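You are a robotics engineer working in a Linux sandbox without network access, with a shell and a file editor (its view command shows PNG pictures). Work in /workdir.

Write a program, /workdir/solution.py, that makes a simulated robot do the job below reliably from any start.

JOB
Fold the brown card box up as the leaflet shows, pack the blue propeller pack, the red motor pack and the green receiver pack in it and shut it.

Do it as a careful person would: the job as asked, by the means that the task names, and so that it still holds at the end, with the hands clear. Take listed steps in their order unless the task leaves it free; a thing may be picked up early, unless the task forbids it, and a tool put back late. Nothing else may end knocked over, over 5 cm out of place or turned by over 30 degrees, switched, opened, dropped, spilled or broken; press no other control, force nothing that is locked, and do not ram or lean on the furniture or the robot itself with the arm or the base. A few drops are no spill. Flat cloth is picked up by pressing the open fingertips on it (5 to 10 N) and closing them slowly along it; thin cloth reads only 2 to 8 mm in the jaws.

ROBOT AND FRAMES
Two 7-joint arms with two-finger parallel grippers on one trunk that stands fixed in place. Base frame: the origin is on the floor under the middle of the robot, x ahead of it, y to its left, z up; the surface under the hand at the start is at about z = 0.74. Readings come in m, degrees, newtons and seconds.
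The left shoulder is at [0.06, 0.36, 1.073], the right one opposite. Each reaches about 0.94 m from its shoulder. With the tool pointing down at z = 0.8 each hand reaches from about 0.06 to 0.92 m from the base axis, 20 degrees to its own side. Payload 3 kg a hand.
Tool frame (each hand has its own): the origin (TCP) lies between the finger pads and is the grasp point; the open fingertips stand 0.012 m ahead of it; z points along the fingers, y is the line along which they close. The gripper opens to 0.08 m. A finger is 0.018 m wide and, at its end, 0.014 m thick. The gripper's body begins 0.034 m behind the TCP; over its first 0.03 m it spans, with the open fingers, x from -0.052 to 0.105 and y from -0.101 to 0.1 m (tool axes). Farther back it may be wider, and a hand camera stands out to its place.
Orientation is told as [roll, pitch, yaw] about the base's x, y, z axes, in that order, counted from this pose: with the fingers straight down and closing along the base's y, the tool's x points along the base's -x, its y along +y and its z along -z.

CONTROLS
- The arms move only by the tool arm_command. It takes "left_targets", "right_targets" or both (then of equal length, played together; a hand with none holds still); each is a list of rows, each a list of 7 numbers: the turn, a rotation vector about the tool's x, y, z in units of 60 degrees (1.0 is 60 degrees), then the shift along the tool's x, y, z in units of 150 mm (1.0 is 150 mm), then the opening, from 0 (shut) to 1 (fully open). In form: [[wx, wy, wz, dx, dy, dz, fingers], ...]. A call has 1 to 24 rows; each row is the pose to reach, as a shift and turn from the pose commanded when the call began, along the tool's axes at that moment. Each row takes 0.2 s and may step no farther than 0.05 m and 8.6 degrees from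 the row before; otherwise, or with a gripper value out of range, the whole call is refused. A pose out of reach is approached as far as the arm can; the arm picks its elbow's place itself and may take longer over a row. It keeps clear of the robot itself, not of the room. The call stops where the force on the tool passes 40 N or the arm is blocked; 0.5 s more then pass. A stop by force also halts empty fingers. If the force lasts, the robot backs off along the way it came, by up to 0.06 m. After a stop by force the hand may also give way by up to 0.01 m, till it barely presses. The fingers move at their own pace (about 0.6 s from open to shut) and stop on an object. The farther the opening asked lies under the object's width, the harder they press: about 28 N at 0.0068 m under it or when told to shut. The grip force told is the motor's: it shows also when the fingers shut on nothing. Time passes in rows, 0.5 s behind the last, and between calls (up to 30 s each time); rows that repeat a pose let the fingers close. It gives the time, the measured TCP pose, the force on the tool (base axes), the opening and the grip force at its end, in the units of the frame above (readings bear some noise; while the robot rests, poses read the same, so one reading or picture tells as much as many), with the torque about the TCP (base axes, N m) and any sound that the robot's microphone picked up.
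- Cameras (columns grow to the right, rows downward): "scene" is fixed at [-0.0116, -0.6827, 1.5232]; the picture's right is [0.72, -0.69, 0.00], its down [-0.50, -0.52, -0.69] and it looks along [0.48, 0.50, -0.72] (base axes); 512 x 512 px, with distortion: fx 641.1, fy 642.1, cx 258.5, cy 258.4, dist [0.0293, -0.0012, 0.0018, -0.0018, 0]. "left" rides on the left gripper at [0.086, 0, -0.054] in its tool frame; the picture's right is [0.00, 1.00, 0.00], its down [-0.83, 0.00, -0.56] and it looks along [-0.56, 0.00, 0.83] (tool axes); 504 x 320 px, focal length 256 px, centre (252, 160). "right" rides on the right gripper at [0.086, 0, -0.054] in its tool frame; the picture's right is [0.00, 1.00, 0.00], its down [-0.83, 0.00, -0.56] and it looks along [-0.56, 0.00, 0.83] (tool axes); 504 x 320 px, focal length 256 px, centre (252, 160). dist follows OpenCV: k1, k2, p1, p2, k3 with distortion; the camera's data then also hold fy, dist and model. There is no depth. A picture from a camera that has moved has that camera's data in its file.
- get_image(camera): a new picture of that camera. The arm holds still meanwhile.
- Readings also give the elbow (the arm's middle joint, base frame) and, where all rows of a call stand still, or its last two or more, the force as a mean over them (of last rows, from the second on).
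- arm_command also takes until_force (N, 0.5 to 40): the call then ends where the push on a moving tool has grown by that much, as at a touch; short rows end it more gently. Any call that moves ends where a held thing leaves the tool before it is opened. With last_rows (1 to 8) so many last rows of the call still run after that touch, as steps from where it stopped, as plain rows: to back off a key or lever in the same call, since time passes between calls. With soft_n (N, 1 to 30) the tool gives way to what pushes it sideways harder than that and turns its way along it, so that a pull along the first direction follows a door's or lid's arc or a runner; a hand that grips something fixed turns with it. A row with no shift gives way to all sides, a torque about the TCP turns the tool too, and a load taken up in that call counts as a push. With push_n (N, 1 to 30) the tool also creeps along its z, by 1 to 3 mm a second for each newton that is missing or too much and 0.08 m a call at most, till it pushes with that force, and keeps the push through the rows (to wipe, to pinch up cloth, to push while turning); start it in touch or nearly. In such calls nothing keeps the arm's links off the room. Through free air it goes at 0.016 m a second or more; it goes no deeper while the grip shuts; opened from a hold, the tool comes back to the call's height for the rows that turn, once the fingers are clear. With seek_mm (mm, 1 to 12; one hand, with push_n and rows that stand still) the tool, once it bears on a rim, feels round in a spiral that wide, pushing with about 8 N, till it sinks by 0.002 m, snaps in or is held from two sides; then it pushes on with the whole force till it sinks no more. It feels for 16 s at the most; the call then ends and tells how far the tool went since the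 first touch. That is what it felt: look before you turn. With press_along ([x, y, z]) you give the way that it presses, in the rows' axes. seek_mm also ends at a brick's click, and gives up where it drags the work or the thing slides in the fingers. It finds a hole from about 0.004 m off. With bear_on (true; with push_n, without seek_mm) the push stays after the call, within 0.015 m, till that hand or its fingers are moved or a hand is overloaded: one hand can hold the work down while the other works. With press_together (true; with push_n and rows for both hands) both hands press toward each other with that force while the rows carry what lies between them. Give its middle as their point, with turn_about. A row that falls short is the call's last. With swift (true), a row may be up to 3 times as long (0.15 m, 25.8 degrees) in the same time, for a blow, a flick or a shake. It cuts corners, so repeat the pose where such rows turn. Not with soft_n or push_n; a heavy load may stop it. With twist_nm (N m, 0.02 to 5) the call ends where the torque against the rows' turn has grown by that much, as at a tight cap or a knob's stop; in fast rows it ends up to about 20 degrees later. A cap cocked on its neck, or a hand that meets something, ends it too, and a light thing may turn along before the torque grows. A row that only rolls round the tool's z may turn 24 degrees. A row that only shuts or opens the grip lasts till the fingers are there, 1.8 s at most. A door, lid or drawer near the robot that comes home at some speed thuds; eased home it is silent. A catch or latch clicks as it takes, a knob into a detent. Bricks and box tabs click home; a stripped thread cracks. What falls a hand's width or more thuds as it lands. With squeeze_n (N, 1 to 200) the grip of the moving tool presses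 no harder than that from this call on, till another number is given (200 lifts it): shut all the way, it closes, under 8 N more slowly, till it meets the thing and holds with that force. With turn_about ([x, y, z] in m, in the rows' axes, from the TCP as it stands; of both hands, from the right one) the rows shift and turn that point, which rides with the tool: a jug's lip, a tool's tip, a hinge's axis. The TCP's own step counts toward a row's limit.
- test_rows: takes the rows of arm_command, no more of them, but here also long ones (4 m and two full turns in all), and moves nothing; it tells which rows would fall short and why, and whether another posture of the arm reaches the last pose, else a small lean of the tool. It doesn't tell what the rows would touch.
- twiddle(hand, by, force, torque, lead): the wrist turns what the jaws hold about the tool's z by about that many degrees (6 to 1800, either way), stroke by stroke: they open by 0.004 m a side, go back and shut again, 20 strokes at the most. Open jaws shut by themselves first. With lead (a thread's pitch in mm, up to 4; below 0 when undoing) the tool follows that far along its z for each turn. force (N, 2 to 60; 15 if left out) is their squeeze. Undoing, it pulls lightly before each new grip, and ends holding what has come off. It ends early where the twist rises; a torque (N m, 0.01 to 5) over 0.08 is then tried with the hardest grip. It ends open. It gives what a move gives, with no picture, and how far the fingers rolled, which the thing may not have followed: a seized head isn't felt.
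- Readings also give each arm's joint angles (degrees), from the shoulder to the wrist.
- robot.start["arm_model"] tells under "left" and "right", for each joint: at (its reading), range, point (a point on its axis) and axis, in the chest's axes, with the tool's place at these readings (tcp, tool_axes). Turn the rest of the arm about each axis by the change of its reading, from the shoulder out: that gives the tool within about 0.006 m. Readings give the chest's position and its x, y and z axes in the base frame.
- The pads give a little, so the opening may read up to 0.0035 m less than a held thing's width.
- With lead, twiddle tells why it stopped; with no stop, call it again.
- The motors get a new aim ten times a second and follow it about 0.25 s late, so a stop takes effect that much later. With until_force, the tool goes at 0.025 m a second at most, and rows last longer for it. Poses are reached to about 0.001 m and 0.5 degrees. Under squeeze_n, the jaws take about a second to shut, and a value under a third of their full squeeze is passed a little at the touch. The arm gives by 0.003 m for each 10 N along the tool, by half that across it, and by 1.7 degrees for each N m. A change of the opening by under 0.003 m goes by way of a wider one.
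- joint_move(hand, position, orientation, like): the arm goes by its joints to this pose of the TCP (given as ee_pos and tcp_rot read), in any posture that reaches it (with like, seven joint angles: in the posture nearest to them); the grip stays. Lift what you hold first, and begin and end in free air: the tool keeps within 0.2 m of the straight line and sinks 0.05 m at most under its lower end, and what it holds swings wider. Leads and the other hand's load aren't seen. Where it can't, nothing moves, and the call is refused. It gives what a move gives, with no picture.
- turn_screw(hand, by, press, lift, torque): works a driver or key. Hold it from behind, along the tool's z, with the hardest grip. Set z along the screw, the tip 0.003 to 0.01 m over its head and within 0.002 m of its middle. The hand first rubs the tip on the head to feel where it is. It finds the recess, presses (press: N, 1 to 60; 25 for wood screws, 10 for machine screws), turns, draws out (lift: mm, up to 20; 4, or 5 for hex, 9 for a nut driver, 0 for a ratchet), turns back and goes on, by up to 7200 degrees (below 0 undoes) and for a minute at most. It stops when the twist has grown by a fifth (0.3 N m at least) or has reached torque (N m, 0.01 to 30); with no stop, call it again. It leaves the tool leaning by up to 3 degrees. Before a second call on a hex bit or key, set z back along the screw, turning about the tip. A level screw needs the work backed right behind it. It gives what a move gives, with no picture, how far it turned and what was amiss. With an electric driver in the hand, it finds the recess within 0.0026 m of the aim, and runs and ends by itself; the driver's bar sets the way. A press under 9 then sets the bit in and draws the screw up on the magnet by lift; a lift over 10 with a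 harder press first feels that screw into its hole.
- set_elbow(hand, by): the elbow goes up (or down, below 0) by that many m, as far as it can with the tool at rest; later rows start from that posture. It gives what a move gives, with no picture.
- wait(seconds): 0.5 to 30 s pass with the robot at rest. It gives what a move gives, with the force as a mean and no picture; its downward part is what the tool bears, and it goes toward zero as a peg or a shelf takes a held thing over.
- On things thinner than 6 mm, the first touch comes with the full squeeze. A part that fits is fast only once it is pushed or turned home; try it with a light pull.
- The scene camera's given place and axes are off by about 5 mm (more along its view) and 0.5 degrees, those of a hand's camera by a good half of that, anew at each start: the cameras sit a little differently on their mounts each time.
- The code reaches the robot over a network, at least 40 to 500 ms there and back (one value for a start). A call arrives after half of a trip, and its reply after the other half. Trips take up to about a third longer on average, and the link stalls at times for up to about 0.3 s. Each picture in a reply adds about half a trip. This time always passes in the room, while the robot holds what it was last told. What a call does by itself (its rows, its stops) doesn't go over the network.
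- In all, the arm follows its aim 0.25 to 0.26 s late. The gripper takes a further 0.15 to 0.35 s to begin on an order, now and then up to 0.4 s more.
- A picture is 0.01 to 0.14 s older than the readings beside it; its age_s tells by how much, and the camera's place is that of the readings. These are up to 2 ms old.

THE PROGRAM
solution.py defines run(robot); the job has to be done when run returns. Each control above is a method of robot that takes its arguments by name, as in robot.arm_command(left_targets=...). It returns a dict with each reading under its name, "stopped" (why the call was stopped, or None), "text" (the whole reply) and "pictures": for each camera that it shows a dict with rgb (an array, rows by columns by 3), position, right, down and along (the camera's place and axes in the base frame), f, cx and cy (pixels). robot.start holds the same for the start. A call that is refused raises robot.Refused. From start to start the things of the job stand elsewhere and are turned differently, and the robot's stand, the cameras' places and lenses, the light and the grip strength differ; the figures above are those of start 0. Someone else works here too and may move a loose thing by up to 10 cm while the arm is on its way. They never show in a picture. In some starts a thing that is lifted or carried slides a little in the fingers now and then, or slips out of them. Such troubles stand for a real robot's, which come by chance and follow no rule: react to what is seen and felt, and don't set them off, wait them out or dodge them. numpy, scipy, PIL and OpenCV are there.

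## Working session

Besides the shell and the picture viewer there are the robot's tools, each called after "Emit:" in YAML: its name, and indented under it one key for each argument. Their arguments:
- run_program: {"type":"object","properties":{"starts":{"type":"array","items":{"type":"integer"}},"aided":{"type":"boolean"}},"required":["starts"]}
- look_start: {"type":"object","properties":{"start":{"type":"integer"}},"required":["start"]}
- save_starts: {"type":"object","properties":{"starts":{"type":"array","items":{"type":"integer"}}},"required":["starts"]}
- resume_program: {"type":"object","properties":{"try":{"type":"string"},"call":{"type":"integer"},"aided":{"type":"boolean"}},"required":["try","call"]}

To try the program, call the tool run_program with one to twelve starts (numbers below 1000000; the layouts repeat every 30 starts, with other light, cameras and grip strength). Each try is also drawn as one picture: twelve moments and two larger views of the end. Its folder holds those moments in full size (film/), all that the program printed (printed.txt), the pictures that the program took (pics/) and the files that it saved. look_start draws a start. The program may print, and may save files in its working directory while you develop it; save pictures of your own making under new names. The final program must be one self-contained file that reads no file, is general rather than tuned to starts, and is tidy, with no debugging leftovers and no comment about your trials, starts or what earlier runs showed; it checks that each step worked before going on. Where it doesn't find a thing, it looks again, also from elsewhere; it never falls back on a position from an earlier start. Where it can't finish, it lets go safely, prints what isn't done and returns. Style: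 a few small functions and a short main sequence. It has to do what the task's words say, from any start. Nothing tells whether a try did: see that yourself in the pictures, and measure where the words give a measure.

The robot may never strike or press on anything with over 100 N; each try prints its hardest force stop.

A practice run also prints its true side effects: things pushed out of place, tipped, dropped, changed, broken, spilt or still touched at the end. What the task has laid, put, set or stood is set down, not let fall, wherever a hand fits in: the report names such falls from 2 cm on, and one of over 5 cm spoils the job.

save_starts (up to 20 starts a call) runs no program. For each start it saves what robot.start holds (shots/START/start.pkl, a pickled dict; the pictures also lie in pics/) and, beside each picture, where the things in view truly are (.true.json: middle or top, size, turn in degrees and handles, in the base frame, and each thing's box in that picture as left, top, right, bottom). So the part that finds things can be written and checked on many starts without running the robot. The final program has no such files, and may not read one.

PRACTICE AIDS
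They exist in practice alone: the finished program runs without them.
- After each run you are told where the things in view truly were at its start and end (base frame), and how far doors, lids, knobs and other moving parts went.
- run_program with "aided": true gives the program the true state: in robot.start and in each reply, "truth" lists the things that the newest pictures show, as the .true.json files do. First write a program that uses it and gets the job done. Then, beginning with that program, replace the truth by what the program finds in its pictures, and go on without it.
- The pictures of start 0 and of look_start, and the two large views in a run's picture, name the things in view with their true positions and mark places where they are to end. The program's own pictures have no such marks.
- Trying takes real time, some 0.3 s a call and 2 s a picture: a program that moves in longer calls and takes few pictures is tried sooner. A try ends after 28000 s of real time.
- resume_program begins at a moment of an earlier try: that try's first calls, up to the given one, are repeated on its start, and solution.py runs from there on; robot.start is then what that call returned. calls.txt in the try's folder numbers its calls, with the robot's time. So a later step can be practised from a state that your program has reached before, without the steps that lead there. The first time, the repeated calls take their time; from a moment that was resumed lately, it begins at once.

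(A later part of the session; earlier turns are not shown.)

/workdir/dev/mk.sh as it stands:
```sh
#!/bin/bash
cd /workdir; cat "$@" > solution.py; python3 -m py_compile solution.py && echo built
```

View /tmp/a.png

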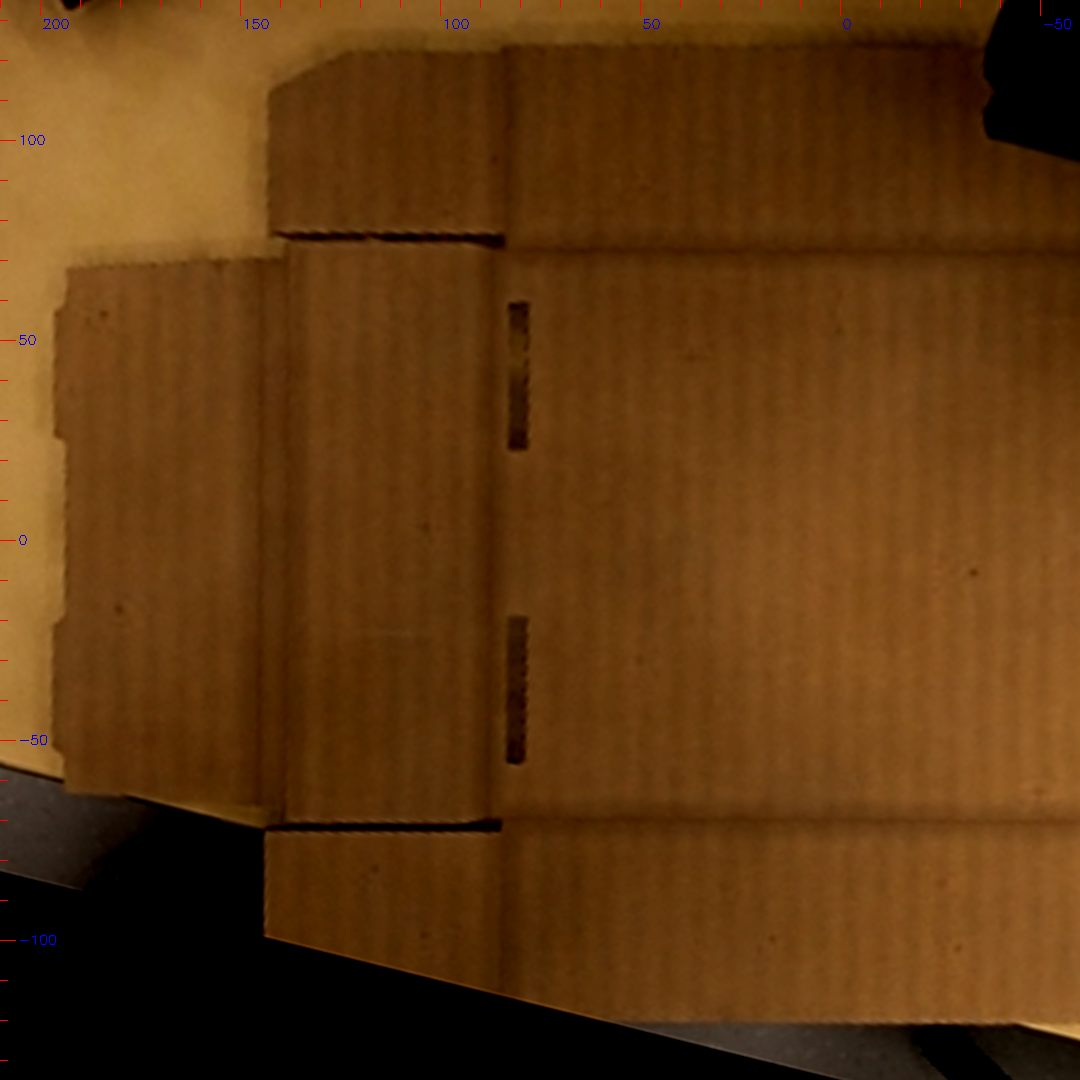

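View /tmp/b.png

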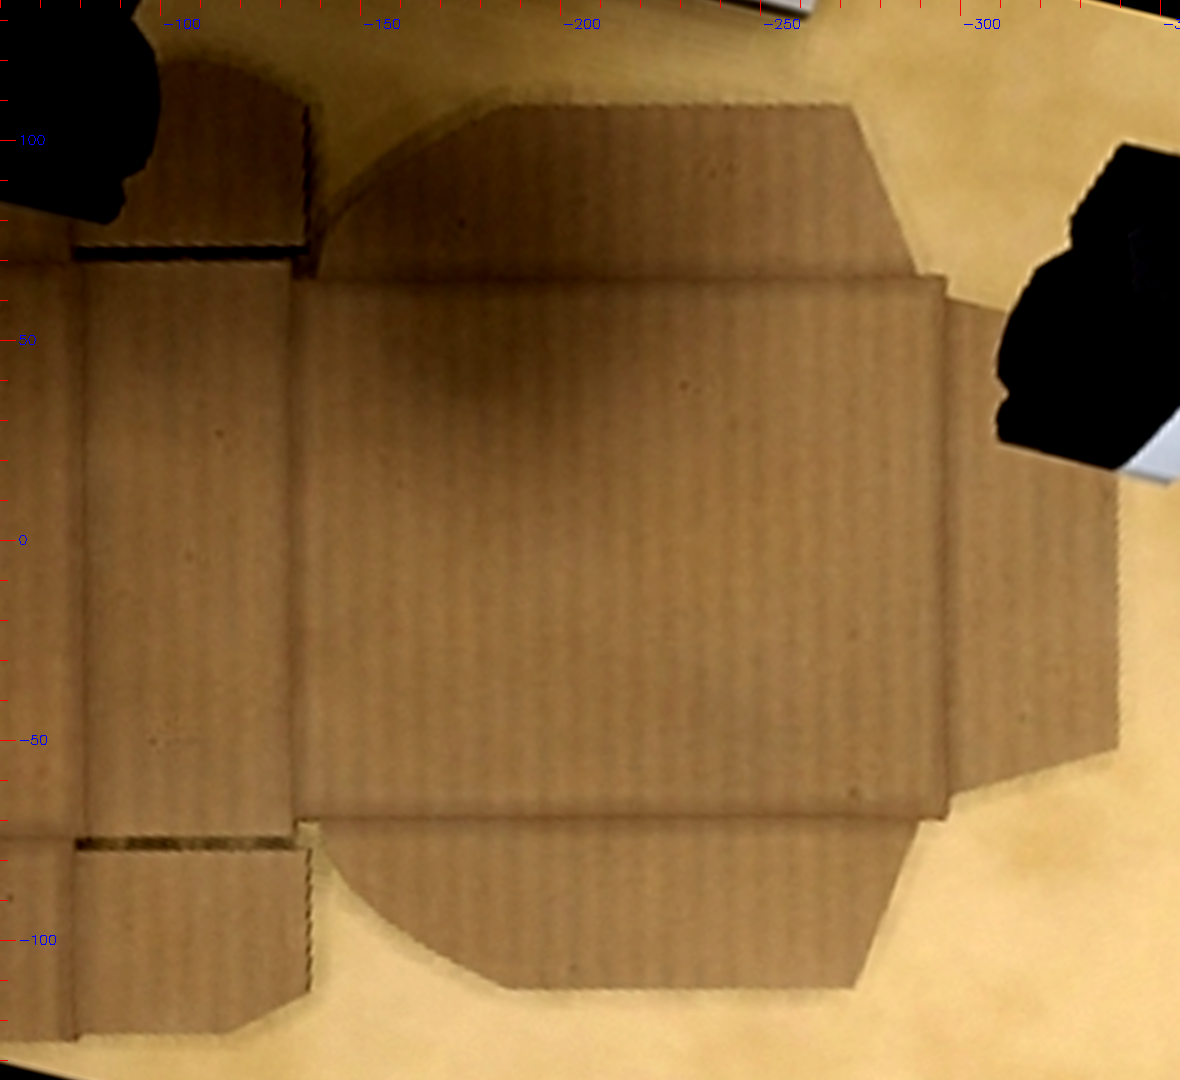

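```bash
cd /workdir; ls; ls src dev; wc -l src/*.py; cat mk.sh
```

```text
__pycache__
dev
mk.sh
old
parts.py
pics
runs
shots
solution.py
src
start0
dev:
data.py
e1.py
e10.py
e11.py
e12.py
e13.py
e14.py
e15.py
e16.py
e17.py
e18.py
e19.py
e2.py
e20.py
e21.py
e22.py
e23.py
e24.py
e3.py
e4.py
e5.py
e6.py
e7.py
e8.py
e9.py
kin.py
l.sh
lay.py
lib.py
lib2.py
lib3.py
mk.sh
mock.py
mont.py
o.sh
out.sh
q.sh
s1.py
s2.py
s3.py
scanshow.py
short.py
tr.sh
vis.py

src:
aided.py
debug.py
fold.py
main.py
motion.py
scan.py
t1.py
t2.py
t3.py
t4.py
t5.py
t6.py
t7.py
t8.py
t9.py
   23 src/aided.py
   52 src/debug.py
  305 src/fold.py
  271 src/main.py
  145 src/motion.py
   43 src/scan.py
   12 src/t1.py
   13 src/t2.py
   21 src/t3.py
   21 src/t4.py
   31 src/t5.py
    8 src/t6.py
    2 src/t7.py
   14 src/t8.py
    9 src/t9.py
  970 total
#!/bin/bash
cd /workdir/src; cat motion.py fold.py main.py debug.py "$@" > ../solution.py; python3 -m py_compile ../solution.py && echo built
```

```bash
cd /workdir; cat src/motion.py src/main.py
```

```text
"""Fold a card mailer box, pack three packs in it and shut it.

Lengths are in mm and angles in degrees.  The box's own frame has its origin on the table under the
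middle of the base, x across the box (away from the robot), y toward the front wall and z up.
"""
import re
from collections import Counter, namedtuple
from functools import partial

import cv2
import numpy as np
from scipy.spatial.transform import Rotation

HANDS = ("left", "right")
DOWN = np.diag([-1.0, 1.0, -1.0])
TABLE, CLEAR = 740.0, 90.0
Pose = namedtuple("Pose", "place axes gap pace", defaults=[40.0])


class Trouble(Exception):
    """A step did not come out as it should."""


def vec(*values):
    return np.array(values, float)


def turn(axis, angle):
    return Rotation.from_euler(axis, angle, degrees=True).as_matrix()


def polar(radius, angle):
    return radius * vec(np.cos(np.radians(angle)), np.sin(np.radians(angle)))


# ---------------------------------------------------------------- arms

class Arms:
    """Moves the hands through poses given in the base frame."""

    def __init__(self, robot):
        self.robot, self.reading, self.clicks = robot, robot.start, 0
        self.aim = {hand: self.pose(hand) for hand in HANDS}

    def pose(self, hand):
        r = self.reading
        return Pose(1000 * vec(*r[hand + "_ee_pos"]), turn("xyz", r[hand + "_tcp_rot"]) @ DOWN,
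                    float(np.clip(1000 * r[hand + "_gripper_width"], 0, 80)))

    def force(self, hand):
        return vec(*self.reading.get(hand + "_mean force", self.reading[hand + "_ft_force"]))

    def look(self, camera):
        return self.robot.get_image(camera=camera)["pictures"][camera]

    def between(self, paths):
        """Cuts the hands' ways into rows, so that both hands reach each of their poses together."""
        last, rows = {hand: self.aim[hand] for hand in paths}, {hand: [] for hand in paths}
        for index in range(max(map(len, paths.values()))):
            goals = {hand: path[min(index, len(path) - 1)] for hand, path in paths.items()}
            spins = {h: Rotation.from_matrix(last[h].axes.T @ goal.axes).as_rotvec() for h, goal in goals.items()}
            count = max(max(1, np.linalg.norm(goal.place - last[h].place) / goal.pace, np.degrees(np.linalg.norm(spins[h])) / 8)
                        for h, goal in goals.items())
            for part in np.linspace(0, 1, int(np.ceil(count - 1e-6)) + 1)[1:]:
                for h, goal in goals.items():
                    rows[h].append(Pose(last[h].place + part * (goal.place - last[h].place),
                                        last[h].axes @ Rotation.from_rotvec(part * spins[h]).as_matrix(), goal.gap))
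            last = goals
        return rows

    def row(self, hand, pose):
        start = self.aim[hand]
        spin = np.degrees(Rotation.from_matrix(start.axes.T @ pose.axes).as_rotvec())
        return [*(spin / 60).tolist(), *(start.axes.T @ (pose.place - start.place) / 150).tolist(), pose.gap / 80]

    def play(self, paths, limits):
        """Sends one call of rows and tells why it was stopped, if it was."""
        rows = {hand + "_targets": [self.row(hand, pose) for pose in path] for hand, path in paths.items()}
        self.reading = self.robot.arm_command(**rows, **limits)
        self.aim.update({hand: path[-1] for hand, path in paths.items()})
        self.clicks += self.reading["text"].count("click")
        why = self.reading["stopped"] or ("out of reach" if "out of reach" in self.reading["text"] else None)
        for hand in HANDS:
            pose, aim = self.pose(hand), self.aim[hand]
            astray = np.linalg.norm(self.force(hand)) < 1.8 and np.linalg.norm(pose.place - aim.place) > 1.8
            if why or astray:
                self.aim[hand] = pose._replace(gap=aim.gap)
        return why

    def move(self, rest=0, spare=2, **paths_and_limits):
        """Plays left=[poses] and right=[poses], each at its pace in mm a row, and tells why it was stopped, if it was.

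        After a jolt that has passed, both hands take up their poses again and the move goes on.
        """
        limits = {k: v for k, v in paths_and_limits.items() if k not in HANDS}
        paths = self.between({h: p for h, p in paths_and_limits.items() if h in HANDS})
        paths = {h: p + p[-1:] * rest for h, p in paths.items()}
        for first in range(0, max(map(len, paths.values())), 24):
            before = {h: [self.aim[h]._replace(pace=3)] for h in HANDS}
            why = self.play({h: p[first:first + 24] for h, p in paths.items()}, limits)
            if why and spare and re.search(r"held thing left|limit at 4. N", why):
                row = re.search(r"row (\d+)", why)
                reached = first + max(0, int(row[1]) - 2) if row else first
                again = {h: [p[reached]._replace(pace=3), *p[reached + 1:]] for h, p in paths.items()}
                return self.move(spare=spare - 1, **{**before, **again}, **limits)
            if why:
                return why
        return None

    def both(self, **paths_and_options):
        why = self.move(**paths_and_options)
        if why:
            raise Trouble(f"a move was stopped: {why}")

    def go(self, hand, *poses, **options):
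        self.both(**{hand: poses}, **options)

    def shifted(self, hand, shift=(0, 0, 0), gap=None, pace=40):
        aim = self.aim[hand]
        return Pose(aim.place + shift, aim.axes, aim.gap if gap is None else gap, pace)


class Frame:
    """A place and a turn on the table, in which poses of the fingertips are told."""

    def __init__(self, x, y, yaw, z=TABLE):
        self.origin, self.yaw, self.axes = vec(x, y, z), yaw, turn("z", yaw)

    def point(self, x, y, z=0.0):
        return self.origin + self.axes @ (x, y, z)

    def local(self, points):
        return (points - self.origin) @ self.axes

    def sub(self, x, y, yaw=0):
        return Frame(*self.point(x, y)[:2], self.yaw + yaw, self.origin[2])

    def toward(self, other, part):
        return Frame(*(self.origin + part * (other.origin - self.origin))[:2], self.yaw + part * (other.yaw - self.yaw))

    def tip(self, x, y, z, yaw=0, gap=0, lean=(0, 0), at=(0, 0), pace=40):
        """The pose that puts the point `at` of the fingertips' plane there; the wrist leans toward +x, +y."""
        axes = self.axes @ turn("y", lean[0]) @ turn("x", -lean[1]) @ turn("z", yaw) @ DOWN
        return Pose(self.point(x, y, z) - axes @ (*at, 12), axes, gap, pace)



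# ---------------------------------------------------------------- packing

Pack = namedtuple("Pack", "name size berth hue")
PACKS = (Pack("green receiver pack", (58, 34, 17), (-28, 26), 140), Pack("red motor pack", (44, 40, 20), (33, 26), 0),
         Pack("blue propeller pack", (84, 34, 18), (0, -37), 218))
GRIP_Z, CARRY_Z = 10, 76
GRIPPER = vec(*[(x, y, -34) for x in (-30, 30) for y in (-102, -50, 50, 102)], (-52, 0, -70), (105, -20, -40), (105, 20, -40))
Hold = namedtuple("Hold", "shift turn width")


def outline(frame, length, width):
    """Points round a rectangle on the table."""
    return vec(*[frame.point(x * length / 2, y * width / 2) for x in np.linspace(-1, 1, 5) for y in np.linspace(-1, 1, 5)])


def distance(points, frame, length, width):
    """How far the points keep from a rectangle on the table."""
    return (np.abs(frame.local(points)[:, :2]) - (length / 2, width / 2)).max(axis=1).min()


def hand_at(spot, hold):
    return spot.sub(hold.shift, 0, hold.turn)


def room(eyes, pack, spot, hold):
    """How much room the left hand has when it holds the pack so at that spot."""
    hand = hand_at(spot, hold)
    if not -150 < (hand.yaw + 180) % 360 - 180 < 66:
        return -100
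    pose = hand.tip(0, 0, GRIP_Z)
    x, y, z = eyes.leaflet.local(pose.place + GRIPPER @ pose.axes.T).T
    taken = np.vstack([outline(hand, 18, hold.width + 46), outline(spot, *pack.size[:2])])
    return min(np.maximum(0.5 * z - 0.866 * x, np.abs(y) - LEAFLET / 2).min(), TABLE_BACK - x.max(),
               np.linalg.norm(pose.place[:2] - SHOULDER["left"]) - 295,
               *[10 + distance(taken, at, *other.size[:2]) for other, at in eyes.packs.items() if other != pack])


def best_hold(eyes, pack):
    length, width, _ = pack.size
    holds = [Hold(shift, turn, width) for shift in (0, -length / 4, length / 4) for turn in (0, 180)]
    holds += [Hold(0, turn, length) for turn in (90, -90) if length < 60]
    return max(holds, key=lambda hold: min(20, room(eyes, pack, eyes.packs[pack], hold)) - abs(hold.shift) / 4 - hold.width / 8)


def holds_it(arms, hold):
    return abs(arms.pose("left").gap - hold.width) < 7


def pick(arms, eyes, pack):
    """Comes over a pack, looks whether it is still there, grips it and lifts it."""
    for _ in range(4):
        spot, hold = eyes.packs[pack], best_hold(eyes, pack)
        gap = min(80, hold.width + 22)
        arms.go("left", level(arms.aim["left"], CARRY_Z), hand_at(spot, hold).tip(0, 0, CARRY_Z, gap=gap), rest=1)
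        if not eyes.see_pack(pack):
            find_pack(arms, eyes, pack)
        elif np.linalg.norm(eyes.packs[pack].origin - spot.origin) < 15:
            break
    else:
        raise Trouble(f"the {pack.name} does not keep its place")
    hold = best_hold(eyes, pack)
    hand, gap = hand_at(eyes.packs[pack], hold), min(80, hold.width + 22)
    arms.go("left", hand.tip(0, 0, 66, gap=gap), hand.tip(0, 0, 30, gap=gap, pace=20), hand.tip(0, 0, GRIP_Z, gap=gap, pace=5), rest=1)
    arms.go("left", arms.shifted("left", gap=0))
    if holds_it(arms, hold):
        arms.go("left", hand.tip(0, 0, 36, pace=10))
    if not holds_it(arms, hold):
        raise Trouble(f"the {pack.name} is not in the fingers")
    return hold


def set_down(arms, pack, hold, spot, floor, height):
    """Carries the held pack at `height` to the spot and lets go of it on the floor there."""
    def at(z, gap=0, pace=25):
        return hand_at(spot, hold).tip(0, 0, z, gap=gap, pace=pace)

    arms.go("left", raised(arms.aim["left"], height)._replace(pace=20), at(height), rest=1)
    if not holds_it(arms, hold):
        raise Trouble(f"the {pack.name} slipped out of the fingers")
    arms.move(left=[at(floor + GRIP_Z + 12, pace=10), at(floor + GRIP_Z - 0.5, pace=3)], rest=1, until_force=8)
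    arms.go("left", arms.shifted("left", gap=hold.width + 7), rest=1)
    arms.go("left", raised(arms.aim["left"], CARRY_Z)._replace(pace=20))


def find_pack(arms, eyes, pack):
    """Looks for a pack from high over several parts of the table."""
    for y, lean in ((300, 10), (300, 24), (150, 20)):
        arms.go("left", eyes.leaflet.tip(-160, y, CARRY_Z + 20, 0, 80), eyes.leaflet.tip(-160, y, 240, 0, 80, (lean, 0)), rest=1)
        if eyes.see_pack(pack):
            return
    raise Trouble(f"the {pack.name} was not found")


def in_tray(eyes, pack):
    return distance(outline(eyes.packs[pack], *pack.size[:2]), eyes.box, 0, 0) < 45 and all(
        np.abs(eyes.box.local(outline(eyes.packs[pack], *pack.size[:2]))).max(axis=0)[:2] < (SIDE_X, WALL_Y - 4))


def stow(arms, eyes, pack):
    arms.go("right", eyes.box.tip(40, -350, HIGH + 45, 0, 80, (24, -10)))
    hold = pick(arms, eyes, pack)
    berth = eyes.box.sub(*pack.berth, -hold.turn)
    set_down(arms, pack, hold, berth, CARD, CARRY_Z)
    eyes.packs[pack] = berth


def in_the_way(spot, pack, lane):
    return any(distance(outline(spot, *pack.size[:2]), *part) < 0 for part in lane)


def put_aside(arms, eyes, pack, lane):
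    """Moves a pack to the nearest free spot beside the leaflet."""
    hold, start = pick(arms, eyes, pack), eyes.packs[pack]
    spots = [eyes.leaflet.sub(x, y, -90 - hold.turn) for x in range(50, -121, -10) for y in range(280, 381, 10)]
    spots = [spot for spot in spots if not in_the_way(spot, pack, lane)
             and eyes.leaflet.local(outline(spot, *pack.size[:2]))[:, 1].max() < TABLE_LEFT]
    spot = max(spots, key=lambda spot: min(15, room(eyes, pack, spot, hold)), default=start)
    set_down(arms, pack, hold, spot, 0, 42 if eyes.box.fold["far side"] < 10 else CARRY_Z)
    eyes.packs[pack] = spot


def clear_lane(arms, eyes, goal, parts):
    """Moves aside the packs that lie on the box's way to `goal`; `parts` are its (front end, width) with room for the fingers."""
    way = ((eyes.box.toward(goal, 0.5), 22), (goal, 0))
    lane = [(frame, width - 2 * less, 2 * (end - less)) for frame, less in way for end, width in parts]
    for pack in sorted(PACKS, key=lambda pack: -eyes.packs[pack].origin[0]):
        if in_the_way(eyes.packs[pack], pack, lane):
            put_aside(arms, eyes, pack, lane)
            return False
    return True


# ---------------------------------------------------------------- the job

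BLANK_ROOM, TRAY_ROOM = ((156, 275), (228, 205)), ((128, 190),)


def work_line(eyes):
    """The box's place brought onto the line, in front of the leaflet, along which the hands have room all round it."""
    return Frame(eyes.leaflet.origin[0] - 188, eyes.box.origin[1], 0)


def stand_back(arms, eyes, lid_up):
    """Brings the hands to where their cameras see the whole box."""
    line, (height, view) = work_line(eyes), (HIGH + 20, HIGH + 45) if lid_up else (CLEAR, HIGH)
    travel(arms, line, height, **{hand: line.tip(22, LANE[hand], view, 0, 80, (24, 0)) for hand in HANDS})


def blank_goal(eyes):
    """Where both arms reach all round the blank, and it needs the least room from the packs."""
    x = work_line(eyes).origin[0]
    corners = np.vstack([outline(spot, *pack.size[:2]) for pack, spot in eyes.packs.items()])
    free = min(corners[np.abs(corners[:, 0] - x) < 105, 1], default=1000) - 234
    return Frame(x, max(np.interp(x, (366, 414, 464, 514), (-90, -150, -180, -160)), min(eyes.box.origin[1], free, -20)), 0)


def blank_error(eyes):
    goal = blank_goal(eyes)
    return max(abs(goal.local(eyes.box.point(0, y))[0]) for y in (158, -325)), goal.local(eyes.box.origin)[1]


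def blank_placed(eyes):
    across, along = blank_error(eyes)
    return eyes.box.fold["far side"] > 10 or (across < 7 and -12 < along < 8)


def place_blank(arms, eyes):
    box, goal, (across, along) = eyes.box, blank_goal(eyes), blank_error(eyes)
    if not clear_lane(arms, eyes, goal, BLANK_ROOM):
        return
    if across < 20 and along < -12:
        shove_blank(arms, box, -along)
    else:
        square_blank(arms, box, goal.sub(0, min(along, 0)))


def tray_goal(eyes):
    """Where both arms reach the lid."""
    x = work_line(eyes).origin[0]
    return Frame(x, max(np.interp(x, (380, 410, 464, 514), (15, -90, -100, -70)), eyes.box.origin[1]), 0)


def tray_placed(eyes):
    return eyes.box.fold["far wing"] > 10 or max(np.linalg.norm(tray_goal(eyes).local(eyes.box.point(0, y)) - (0, y, 0)) for y in (0, -300)) < 14


def place_tray(arms, eyes):
    goal = tray_goal(eyes)
    if clear_lane(arms, eyes, goal, TRAY_ROOM):
        slide(arms, eyes.box, goal)


def shut(arms, eyes):
    swing_lid(arms, eyes.box)
    eyes.see_box({"back wall": 91, "lid": 61}, ("left",))
    tuck_flap(arms, eyes.box)


Step = namedtuple("Step", "name act done expect tries", defaults=[{}, 3])


def folding(act, args, least, expect):
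    """A step that is done once the first panel in `expect` stands at that angle at least."""
    panel = next(iter(expect))
    return Step(f"fold the {panel}", lambda arms, eyes: act(arms, eyes.box, *args), lambda eyes: eyes.box.fold[panel] > least, expect)


def job():
    return [
        Step("lay the blank straight", place_blank, blank_placed, tries=10),
        *[folding(start_side, (side,), 10, {f"{name} side": 21}) for side, name in SIDES],
        *[folding(fold_side, (side,), 50, {f"{name} side": 63}) for side, name in SIDES],
        *[folding(fold_ear, (side, end), 70, {f"{name} {part} ear": 90}) for end, part in ENDS for side, name in SIDES[::-1]],
        folding(raise_front, (), 40, {"front wall": 58, "inner wall": 20}),
        folding(lock_front, (), 85, {"inner wall": 100, "wall top": 80, "front wall": 90, "far side": 90, "near side": 90}),
        Step("draw the tray along", place_tray, tray_placed, tries=6),
        *[folding(start_wing, (side,), 10, {f"{name} wing": 21}) for side, name in SIDES],
        *[folding(fold_wing, (side,), 70, {f"{name} wing": 90}) for side, name in SIDES],
        folding(lift_lid, (), 6, {"back wall": 12}),
        folding(raise_back, (), 25, {"back wall": 33, "flap": 49}),
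        *[Step(f"pack the {pack.name}", partial(stow, pack=pack), partial(in_tray, pack=pack), tries=5) for pack in PACKS],
        Step("shut the lid", shut, lambda eyes: eyes.box.fold["lid"] > 82, {"back wall": 89, "lid": 90, "flap": 86}),
    ]


def let_go(arms):
    """Opens the fingers a little where they hold something."""
    for hand in HANDS:
        gap = arms.pose(hand).gap
        arms.move(**{hand: [arms.shifted(hand, gap=min(80, gap + 14) if gap > 0.8 else 0)]}, rest=1, squeeze_n=200)


def work(arms, eyes, steps):
    """Does the first step that is not done yet and looks at the outcome, till all are done."""
    tries = Counter()
    while step := next((step for step in steps if not step.done(eyes)), None):
        tries[id(step)] += 1
        if tries[id(step)] > step.tries:
            raise Trouble(f"could not {step.name}")
        try:
            step.act(arms, eyes)
        except Trouble as trouble:
            print(f"While trying to {step.name}: {trouble}")
            let_go(arms)
        stand_back(arms, eyes, max(eyes.box.fold["back wall"], step.expect.get("back wall", 0)) > 6)
        eyes.see_box(step.expect)


def survey(arms, eyes):
    """Finds the things from high up, and then views the blank from two ways with each hand to set the cameras right."""
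    middle = Frame(390, -60, 0)
    arms.both(**{hand: [arms.shifted(hand, (420 - arms.aim[hand].place[0], 0, 0)), middle.tip(0, 1.15 * LANE[hand], 290, 0, 80, (20, 0))]
                 for hand in HANDS}, rest=1)
    eyes.find_things()
    arms.both(**{hand: [work_line(eyes).tip(25, LANE[hand], HIGH - 30, ACROSS[hand], 80)] for hand in HANDS}, rest=1)
    eyes.calibrate()
    stand_back(arms, eyes, False)
    eyes.calibrate()


def run(robot):
    arms = Arms(robot)
    eyes = Eyes(arms)
    try:
        survey(arms, eyes)
        work(arms, eyes, job())
        print("The box is folded, packed and shut.")
    except Trouble as trouble:
        print("Not done:", trouble)
```

```bash
cd /workdir; cat src/fold.py
```

```text
# ---------------------------------------------------------------- folding

CARD, WALL, SIDE_X, WALL_Y, EAR_Y = 3.0, 51.0, 71.5, 86.5, 83.3
INNER_Y, INNER, LID, WING_X, WING, FLAP = 144.4, 49.6, 162.9, 67.2, 43.3, 42.6
ACROSS = {"left": -90, "right": 90}
AWAY = {"left": 1, "right": -1}
OTHER = {"left": "right", "right": "left"}
LANE = {"left": 100, "right": -190}
SIDES, ENDS = ((1, "far"), (-1, "near")), ((1, "front"), (-1, "back"))
SHOULDER = {"left": (60, 360), "right": (60, -360)}
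HIGH, GIVE = 170.0, 0.37
LEAFLET, TABLE_LEFT, TABLE_BACK = 420.0, 392.0, 185.0


def level(pose, height):
    """The pose straight over or under this one with the fingertips at that height."""
    return pose._replace(place=pose.place + (0, 0, TABLE + height - pose.place[2] - 12 * pose.axes[2, 2]), pace=45)


def raised(pose, height):
    return max(pose._replace(pace=45), level(pose, height), key=lambda choice: choice.place[2])


def travel(arms, box, height=CLEAR, **goals):
    """Brings the hands up, apart and over their new poses, so that they only turn where they are clear of each other."""
    def aside(hand, pose):
        x, y, z = box.local(pose.place)
        return pose._replace(place=box.point(np.clip(x, -20, 80), AWAY[hand] * max(AWAY[hand] * y, abs(LANE[hand])), z))

    paths = {}
    for hand, goal in goals.items():
        start, goal = raised(arms.aim[hand], height), raised(goal, height)
        paths[hand] = [arms.shifted(hand, (0, 0, 8), pace=8), start, aside(hand, start), aside(hand, goal), goal]
    arms.both(**paths)


def pinning(spot, z=CARD, gap=80, lean=-22):
    """The pose that touches the card at `spot` and height z, with the wrist leaning out of the way."""
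    return spot.tip(0, 0, z + 0.15 * abs(lean), 0, gap, (lean, 0))


def pin(arms, box, hand, touch, ready, force=28, height=CLEAR):
    """Presses the box down with one hand at the pose `touch`, while the other hand comes over the pose `ready`."""
    travel(arms, box, height, **{hand: touch, OTHER[hand]: ready})
    steps = ((25, 45), (4, 11), (-1, 1.3), (-GIVE * (force - 4), 2.5))
    arms.go(hand, *[touch._replace(place=touch.place + (0, 0, z), pace=pace) for z, pace in steps], rest=2)
    for _ in range(3):
        if abs(excess := arms.force(hand)[2] - force) > 2.5:
            arms.go(hand, arms.shifted(hand, (0, 0, GIVE * np.clip(excess, -10, 10))), rest=2)


def pin_end(arms, box, hand, y, ready, force=28, height=CLEAR, **how):
    pin(arms, box, hand, pinning(box.sub(0, y, ACROSS[hand]), **how), ready, force, height)


def lowered(pose):
    return [pose._replace(place=pose.place + (0, 0, z), pace=pace) for z, pace in ((18, 45), (4, 8), (0, 2))]


def square_blank(arms, box, goal):
    """Pushes the flat blank sideways to `goal` by its edges, with one finger at each end."""
    front, back = (np.sign(goal.local(box.point(0, y))[0]) for y in (158, -325))
    choices = [(69, -325, 0)] if back > 0 else [(-69, -325, 25), (-130, -105, 25)]
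    spots = {"left": (front * (SIDE_X + 9), 158, -24 * (goal.local(box.point(0, 158))[0] > 40)),
             "right": max(choices, key=lambda spot: np.linalg.norm(box.point(*spot[:2])[:2] - SHOULDER["right"]))}
    starts = {hand: box.tip(x + 9 * np.sign(x), y + 5 * AWAY[hand], 1.5 + 0.155 * abs(lean), lean=(lean, 0))
              for hand, (x, y, lean) in spots.items()}
    travel(arms, box, **starts)
    arms.both(**{hand: lowered(start) for hand, start in starts.items()})
    arms.both(**{hand: [goal.tip(x, y, 1.5 + 0.155 * abs(lean), lean=(lean, 0), pace=8)] for hand, (x, y, lean) in spots.items()})


def shove_blank(arms, box, way):
    """Pushes the flat blank lengthwise by the end of its flap."""
    def fingers(y):
        return box.tip(0, y - WALL_Y - WALL - LID - FLAP, 1.2, ACROSS["right"], 60, (0, -4), (-9, 0), 12)

    travel(arms, box, left=box.tip(0, 200, HIGH), right=fingers(-10))
    arms.go("right", *lowered(fingers(-10)), fingers(way), fingers(way - 8))


def lift_edge(arms, hand, hinge, finger, length, force):
    """Slides a fingertip up to a flat panel's free edge, pushes it toward its crease and lifts it by friction.

    `finger` makes a pose of the tip's distance from the crease and its height.
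    """
    def go(*steps):
        poses = [finger(x, z)._replace(pace=pace) for x, z, pace in steps]
        arms.go(hand, *[pose._replace(place=pose.place + (0, 0, low)) for pose in poses], rest=2)
        return arms.force(hand) @ hinge.axes

    depth, low = -7.5, 1.5
    push, _, bearing = go((length + 6, 20, 45), (length + 6, 3, 8), (length + 6, 0, 1.5))
    while push < force:
        height = (arms.pose(hand).place + 12 * arms.pose(hand).axes[:, 2])[2] - TABLE
        depth, low = depth + 1.5, low + np.clip(max(GIVE * (bearing - 2.5), 0.8 - height), -1.5, 1.5)
        if depth > 18:
            raise Trouble("the card's edge was not felt")
        push, _, bearing = go((length - depth, 0, 1.5))
    go(*[(*polar(length, tilt) - (depth - np.interp(tilt, (20, 50), (0, push / 3.5 - 2)), 0), 40) for tilt in np.linspace(3, 50, 14)])


def crack(arms, box, hand, touch, hinge, yaw, length, force):
    """Starts a fold with the side of the shut fingers and lets it spring back, while the other hand pins the card."""
    def finger(x, z):
        return hinge.tip(x, 0, z, yaw, 0, (np.clip(z / 2 - 4, -2, 12), 0), (polar(9, yaw)[0], 0), 6)

    pin(arms, box, OTHER[hand], touch, finger(length + 6, 0), 30)
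    lift_edge(arms, hand, hinge, finger, length, force)
    arms.go(hand, *[finger(*polar(length, tilt) - (0, 2)) for tilt in np.linspace(50, 15, 7)], finger(length + 8, 10))


def crack_across(arms, box, side, x, y, length):
    """Starts a fold at the far or the near side, pinning the card in line with the push."""
    if side > 0:
        crack(arms, box, "right", pinning(box.sub(-35, y + 25), lean=-20), box.sub(x, y - 20), 0, length, 16)
    else:
        crack(arms, box, "left", pinning(box.sub(35, y - 25), lean=25), box.sub(-x, y + 20, 180), 180, length, 16)


def crease(arms, box, hand, touch, side, hinge, y, length, angle, lean=0):
    """Folds a started panel at one side over to `angle` with a finger's pad, and lets it spring back."""
    def pad(x, z, pace=40):
        return box.tip(side * (hinge + x - 25), y, z + 0.15 * lean, ACROSS[hand], 50, (0, lean * AWAY[hand]), pace=pace)

    def pushing(tilt, pace=8):
        along = polar(length - 1.2, tilt) - (0, 10.8) if tilt < 90 else polar(length - 12, tilt)
        return pad(*along + polar(CARD / 2, tilt - 90) + (0, CARD / 2), pace)

    pin(arms, box, OTHER[hand], touch, pad(length + 5, 0))
    arms.go(hand, pad(length + 5, 26), pad(length + 5, 7, 8))
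    for part in np.array_split(np.arange(angle, 16, -8)[::-1], 2):
        arms.go(hand, *[pushing(tilt) for tilt in part], rest=1)
    arms.go(hand, pad(12, length - 8, 12), pad(12, 70))


def start_side(arms, box, side):
    crack_across(arms, box, side, SIDE_X, 0, WALL)


def fold_side(arms, box, side):
    crease(arms, box, "left", pinning(box.sub(0, -155, ACROSS["right"])), side, SIDE_X, 20, WALL, 130)


def fold_ear(arms, box, side, end):
    """Sweeps one ear round and then pinches it toward its side wall, so that it comes to rest square."""
    def jaws(x, y, gap, z=35, pace=40):
        return box.tip(side * x, end * y, z, ACROSS[hand], gap, (0, 10 * AWAY[hand]), pace=pace)

    def behind(angle, z=35):
        hinge, radius = np.interp(angle, (110, 130), (78, SIDE_X)), np.interp(angle, (25, 70), (48, 40))
        along, facing = polar(1, 90 + angle), polar(1, angle)
        x, y = (hinge, EAR_Y) + radius * along + (CARD / 2 + np.abs(facing) @ (7, 9)) * facing
        gap = np.interp(angle, (35, 88, 108, 128, 145, 165), (0, 60, 60, 46, 33, 20))
        return jaws(x + 7 + gap / 2, y, gap, z)

    hand, pinned = ("left", -155) if end > 0 else ("left", -250) if side < 0 else ("right", 177)
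    pin_end(arms, box, OTHER[hand], pinned, jaws(117, 131, 0))
    arms.go(hand, jaws(117, 131, 0, pace=20), jaws(97, 131, 0, pace=10), *map(behind, (5, 20, 35, *np.linspace(41, 88, 9))), rest=2)
    arms.go(hand, *map(behind, np.linspace(94, 160, 12)), *[jaws(68, 47, gap) for gap in (20, 20, 15)], rest=2)
    arms.go(hand, *map(behind, np.linspace(155, 85, 8)), behind(85), behind(85, z=85))


def raise_front(arms, box):
    """Stands the front wall up by its far edge and lets it spring back."""
    def finger(y, z, lean=0, pace=8):
        return box.tip(0, y, z, ACROSS["left"], 0, (0, lean), (-9, 0), pace)

    def around(radius, angle, lower=0):
        return finger(*(WALL_Y, CARD / 2 - lower) + polar(radius, angle), np.interp(angle, (25, 55, 95), (0, 15, 36)), 16)

    crack(arms, box, "left", pinning(box.sub(0, -15, ACROSS["right"]), lean=-20), box.sub(0, INNER_Y, 90), 180, INNER, 8)
    arms.go("left", finger(199, 7), finger(187, 10), *[around(np.interp(a, (15, 25, 40), (102, 98, 97)), a, 12) for a in range(17, 56, 3)], rest=1)
    arms.go("left", *[around(86, a) for a in range(54, 115, 5)], rest=1)
    arms.go("left", *[around(90, a) for a in (100, 85, 70, 55)], finger(170, 70, 15, 16), finger(175, 110, 0, 16))


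def lock_front(arms, box):
    """Rolls the front wall over the ears and presses its tabs home, while the right hand holds the side walls upright."""
    def jaws(inner, outer, z, pace=8):
        return box.tip(0, (inner + outer) / 2, z, 0, outer - inner, pace=pace)

    def leading(y, z):
        return jaws(y + 14, y + 74, z)

    def on_ears(angle, over=0, pace=4):
        x, z = polar(42, angle) + polar(45, angle + 90)
        return box.tip(0, -81, z + over - np.interp(angle, (60, 90), (0.5, 5)), ACROSS["right"], 2 * (SIDE_X + x - 14), (0, -20), pace=pace)

    travel(arms, box, 110, left=leading(165, 0), right=on_ears(60))
    arms.go("right", on_ears(60, 16, 15), *map(on_ears, np.linspace(60, 86.5, 12)), rest=3)
    arms.go("left", leading(165, 85), leading(143, 80), *[leading(*(WALL_Y, 1.5) + polar(107 - a / 5, a)) for a in range(55, 91, 7)], rest=1)
    arms.go("left", *[leading(*p) for p in ((75, 90), (62, 89), (50, 87), (40, 83), (31, 76), (26, 68), (25, 61), (25, 56))], rest=1)
    for steps in (((41.5, 95, 48), (45, 93, 41), (50, 91, 35), (54, 90, 28), (54, 90, 20), (54, 90, 13)),
                  ((59, 90, 13), (64, 90, 13), (69, 90, 13), (74, 90, 13), (78, 89, 13), (83.3, 83.3, 13))):
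        arms.go("left", *[jaws(*step) for step in steps for _ in range(2)], rest=2)
    arms.clicks, y = 0, box.local(arms.pose("left").place)[1]
    for gap, z, sides in ((10.4, 12, 86.5), (10.4, 5, 86.5), (10.4, 0, 86.5), (10.4, -3, 84), (10.4, -3, 89), (14, -3, 86)):
        if arms.clicks < 2:
            y += np.clip(0.25 * (arms.force("left") @ box.axes[:, 1] + 2), -2, 2)
            arms.both(left=[jaws(y - gap / 2, y + gap / 2, z, 1.5)], right=[on_ears(sides, pace=0.5)], rest=3)
    arms.go("left", jaws(y - 14, y + 14, 8), rest=3, squeeze_n=200)
    if arms.clicks < 2:
        raise Trouble("the front wall's tabs did not click home")


def slide(arms, box, goal):
    """Draws the tray to `goal` by its front wall."""
    def grip(frame, z, gap, pace=40):
        return frame.tip(0, 83, z, 0, gap, pace=pace)

    travel(arms, box, left=grip(box, 30, 36))
    arms.go("left", grip(box, 30, 36, 15))
    arms.go("left", grip(box, 30, 0), squeeze_n=15)
    arms.go("left", grip(goal, 30, 0, 12), rest=2)
    arms.go("left", grip(goal, 30, 36), squeeze_n=200)


def start_wing(arms, box, side):
    crack_across(arms, box, side, WING_X, -236, WING)


def fold_wing(arms, box, side):
    if side > 0:
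        crease(arms, box, "right", pinning(box.sub(0, -81, ACROSS["left"]), 49, lean=-18), 1, WING_X, -255, WING, 177, 15)
    else:
        crease(arms, box, "left", pinning(box.sub(0, -330, ACROSS["right"]), gap=70), -1, WING_X, -215, WING, 177, 17)


def lid_point(wall, lid, along, across=0):
    """Where (y, z) a point of the lid is, with the back wall and the lid folded by these angles."""
    y, z = (WALL_Y, CARD / 2) + polar(WALL, wall) + polar(along, wall + lid) + polar(across, wall + lid + 90)
    return -y, z


def lift_lid(arms, box):
    """Lifts the lid off the table by its far wing."""
    def jaws(angle, gap, across=14, pace=15):
        return box.tip(WING_X, *lid_point(angle, 0, 125, across), ACROSS["right"], gap, (0, angle - 20), pace=pace)

    pin_end(arms, box, "left", 76, jaws(0, 40), 26, z=54, lean=-30)
    arms.go("right", jaws(0, 40), rest=1)
    arms.go("right", jaws(0, 0), squeeze_n=12)
    arms.go("right", *[jaws(angle, 0) for angle in (*range(4, 61, 4), 52, 44, 36, 28, 20)], rest=1)
    arms.go("right", jaws(20, 30), squeeze_n=200)
    arms.go("right", jaws(20, 30, CLEAR, 30))


def raise_back(arms, box):
    """Takes the flap between the fingers, stands the back wall up by it and then creases it."""
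    def fork(wall, lid, flap, heading, gap=6, out=-14, pace=15):
        y, z = lid_point(wall, lid, LID + polar(28, flap)[0], polar(28, flap)[1]) + polar(out, 180 - heading)
        return box.tip(30, y, z, 0, gap, (0, heading - 90), pace=pace)

    def turned(wall, lid, heading, **how):
        return fork(wall, lid, heading - wall - lid, heading, **how)

    wall, lid, flap = (box.fold[name] for name in ("back wall", "lid", "flap"))
    pin_end(arms, box, "left", 76, fork(wall, lid, flap, 55, 56, 70), 26, 140, z=54, lean=-36)
    arms.go("right", fork(wall, lid, flap, 55, 56, 70, 40), fork(wall, lid, flap, 55, 56), rest=1)
    arms.go("right", *[fork(wall + (45 - wall) * k, lid + (8 - lid) * k, flap, 55, 56 - 50 * k) for k in np.linspace(0, 1, 12)], rest=2)
    arms.go("right", *[turned(a, 10, max(55, a - 5)) for a in np.linspace(48, 92, 12)], rest=2)
    arms.go("right", *[turned(a, 8, 87 + (92 - a) * 0.62) for a in np.linspace(88, 24, 12)], rest=2)
    arms.go("right", *[turned(a, 8, 110) for a in (30, 36, 42, 48, 54)], rest=1)
    arms.go("right", *[turned(a, 4, a + 55) for a in (48, 42, 36)], turned(32, 2, 87, gap=50), rest=2)
    arms.go("right", turned(32, 2, 87, gap=50, out=50, pace=30))


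def on_lid(box, wall, lid, along=151, across=-CARD / 2, pace=16):
    """The right hand's pose with its fingertips on the outside of the lid."""
    return box.tip(0, *lid_point(wall, lid, along, across), ACROSS["right"], 64, (0, -50), (-9, 0), pace)


def swing_lid(arms, box):
    """Pushes the lid up and over with the right hand, and holds it ajar."""
    wall = box.fold["back wall"] - 8
    behind = on_lid(box, wall + 8, 0, 250, 25, 40)
    pin_end(arms, box, "left", 78, behind, 18, 180, z=54, lean=-38)
    arms.go("right", behind, on_lid(box, wall, 0, 215, pace=30), on_lid(box, wall, 0), rest=1)
    arms.go("right", *[on_lid(box, a, np.interp(a, (35, 55), (0, 10))) for a in np.linspace(wall, 91, 16)],
            *[on_lid(box, 91, a) for a in np.linspace(14, 42, 8)], rest=1)
    arms.go("left", arms.shifted("left", box.axes @ (0, 8, 10), pace=6), arms.shifted("left", box.axes @ (0, 70, 30), pace=20),
            box.tip(0, 170, 150, 0, 30, (0, 34)))
    arms.go("right", *[on_lid(box, 91, a, pace=8) for a in np.linspace(46, 61, 5)], rest=1)


def tuck_flap(arms, box):
    """Takes the lid over with the left hand, bends the flap in behind the front wall and presses the lid shut."""
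    def astride(lid, flap, lever=22, tilt=52, pace=5):
        y, z = lid_point(90, lid, *(LID, 0) + polar(lever, flap) + polar(CARD / 2, flap - 90))
        return box.tip(0, y, z, 0, 30, (0, tilt + lid - 90), (0, 15), pace)

    def pressing(lid, lean=8, gap=60, pace=4):
        return box.tip(0, *lid_point(90, lid, 138, -CARD / 2), 0, gap, (0, lean), (0, -gap / 2), pace)

    def backing(away, z=47, pace=5):
        return box.tip(0, -WALL_Y - away, z, ACROSS["right"], 64, (0, -32), (-9, 0), pace)

    arms.go("left", astride(52, 49, 32, 72, 30), astride(62, 52, 30, 62), rest=1)
    arms.go("right", on_lid(box, 91, 61, 120, -20), backing(20, 117, 30), backing(20, pace=20), backing(0), rest=1)
    arms.go("left", *[astride(62 + 3 * k, 52 + 54 * k, 30 - 8 * k, 62 - 10 * k) for k in np.linspace(0.1, 1, 10)], rest=2)
    arms.go("left", *[astride(lid, 106, pace=3) for lid in (69, 73, 77)], rest=2)
    arms.go("left", pressing(77, 24, 32), pressing(77, 8, 36), pressing(77), pressing(83, pace=3), pressing(89.5, pace=2), rest=2)
    arms.both(left=[pressing(80, pace=3)], right=[backing(15, pace=3)])
```

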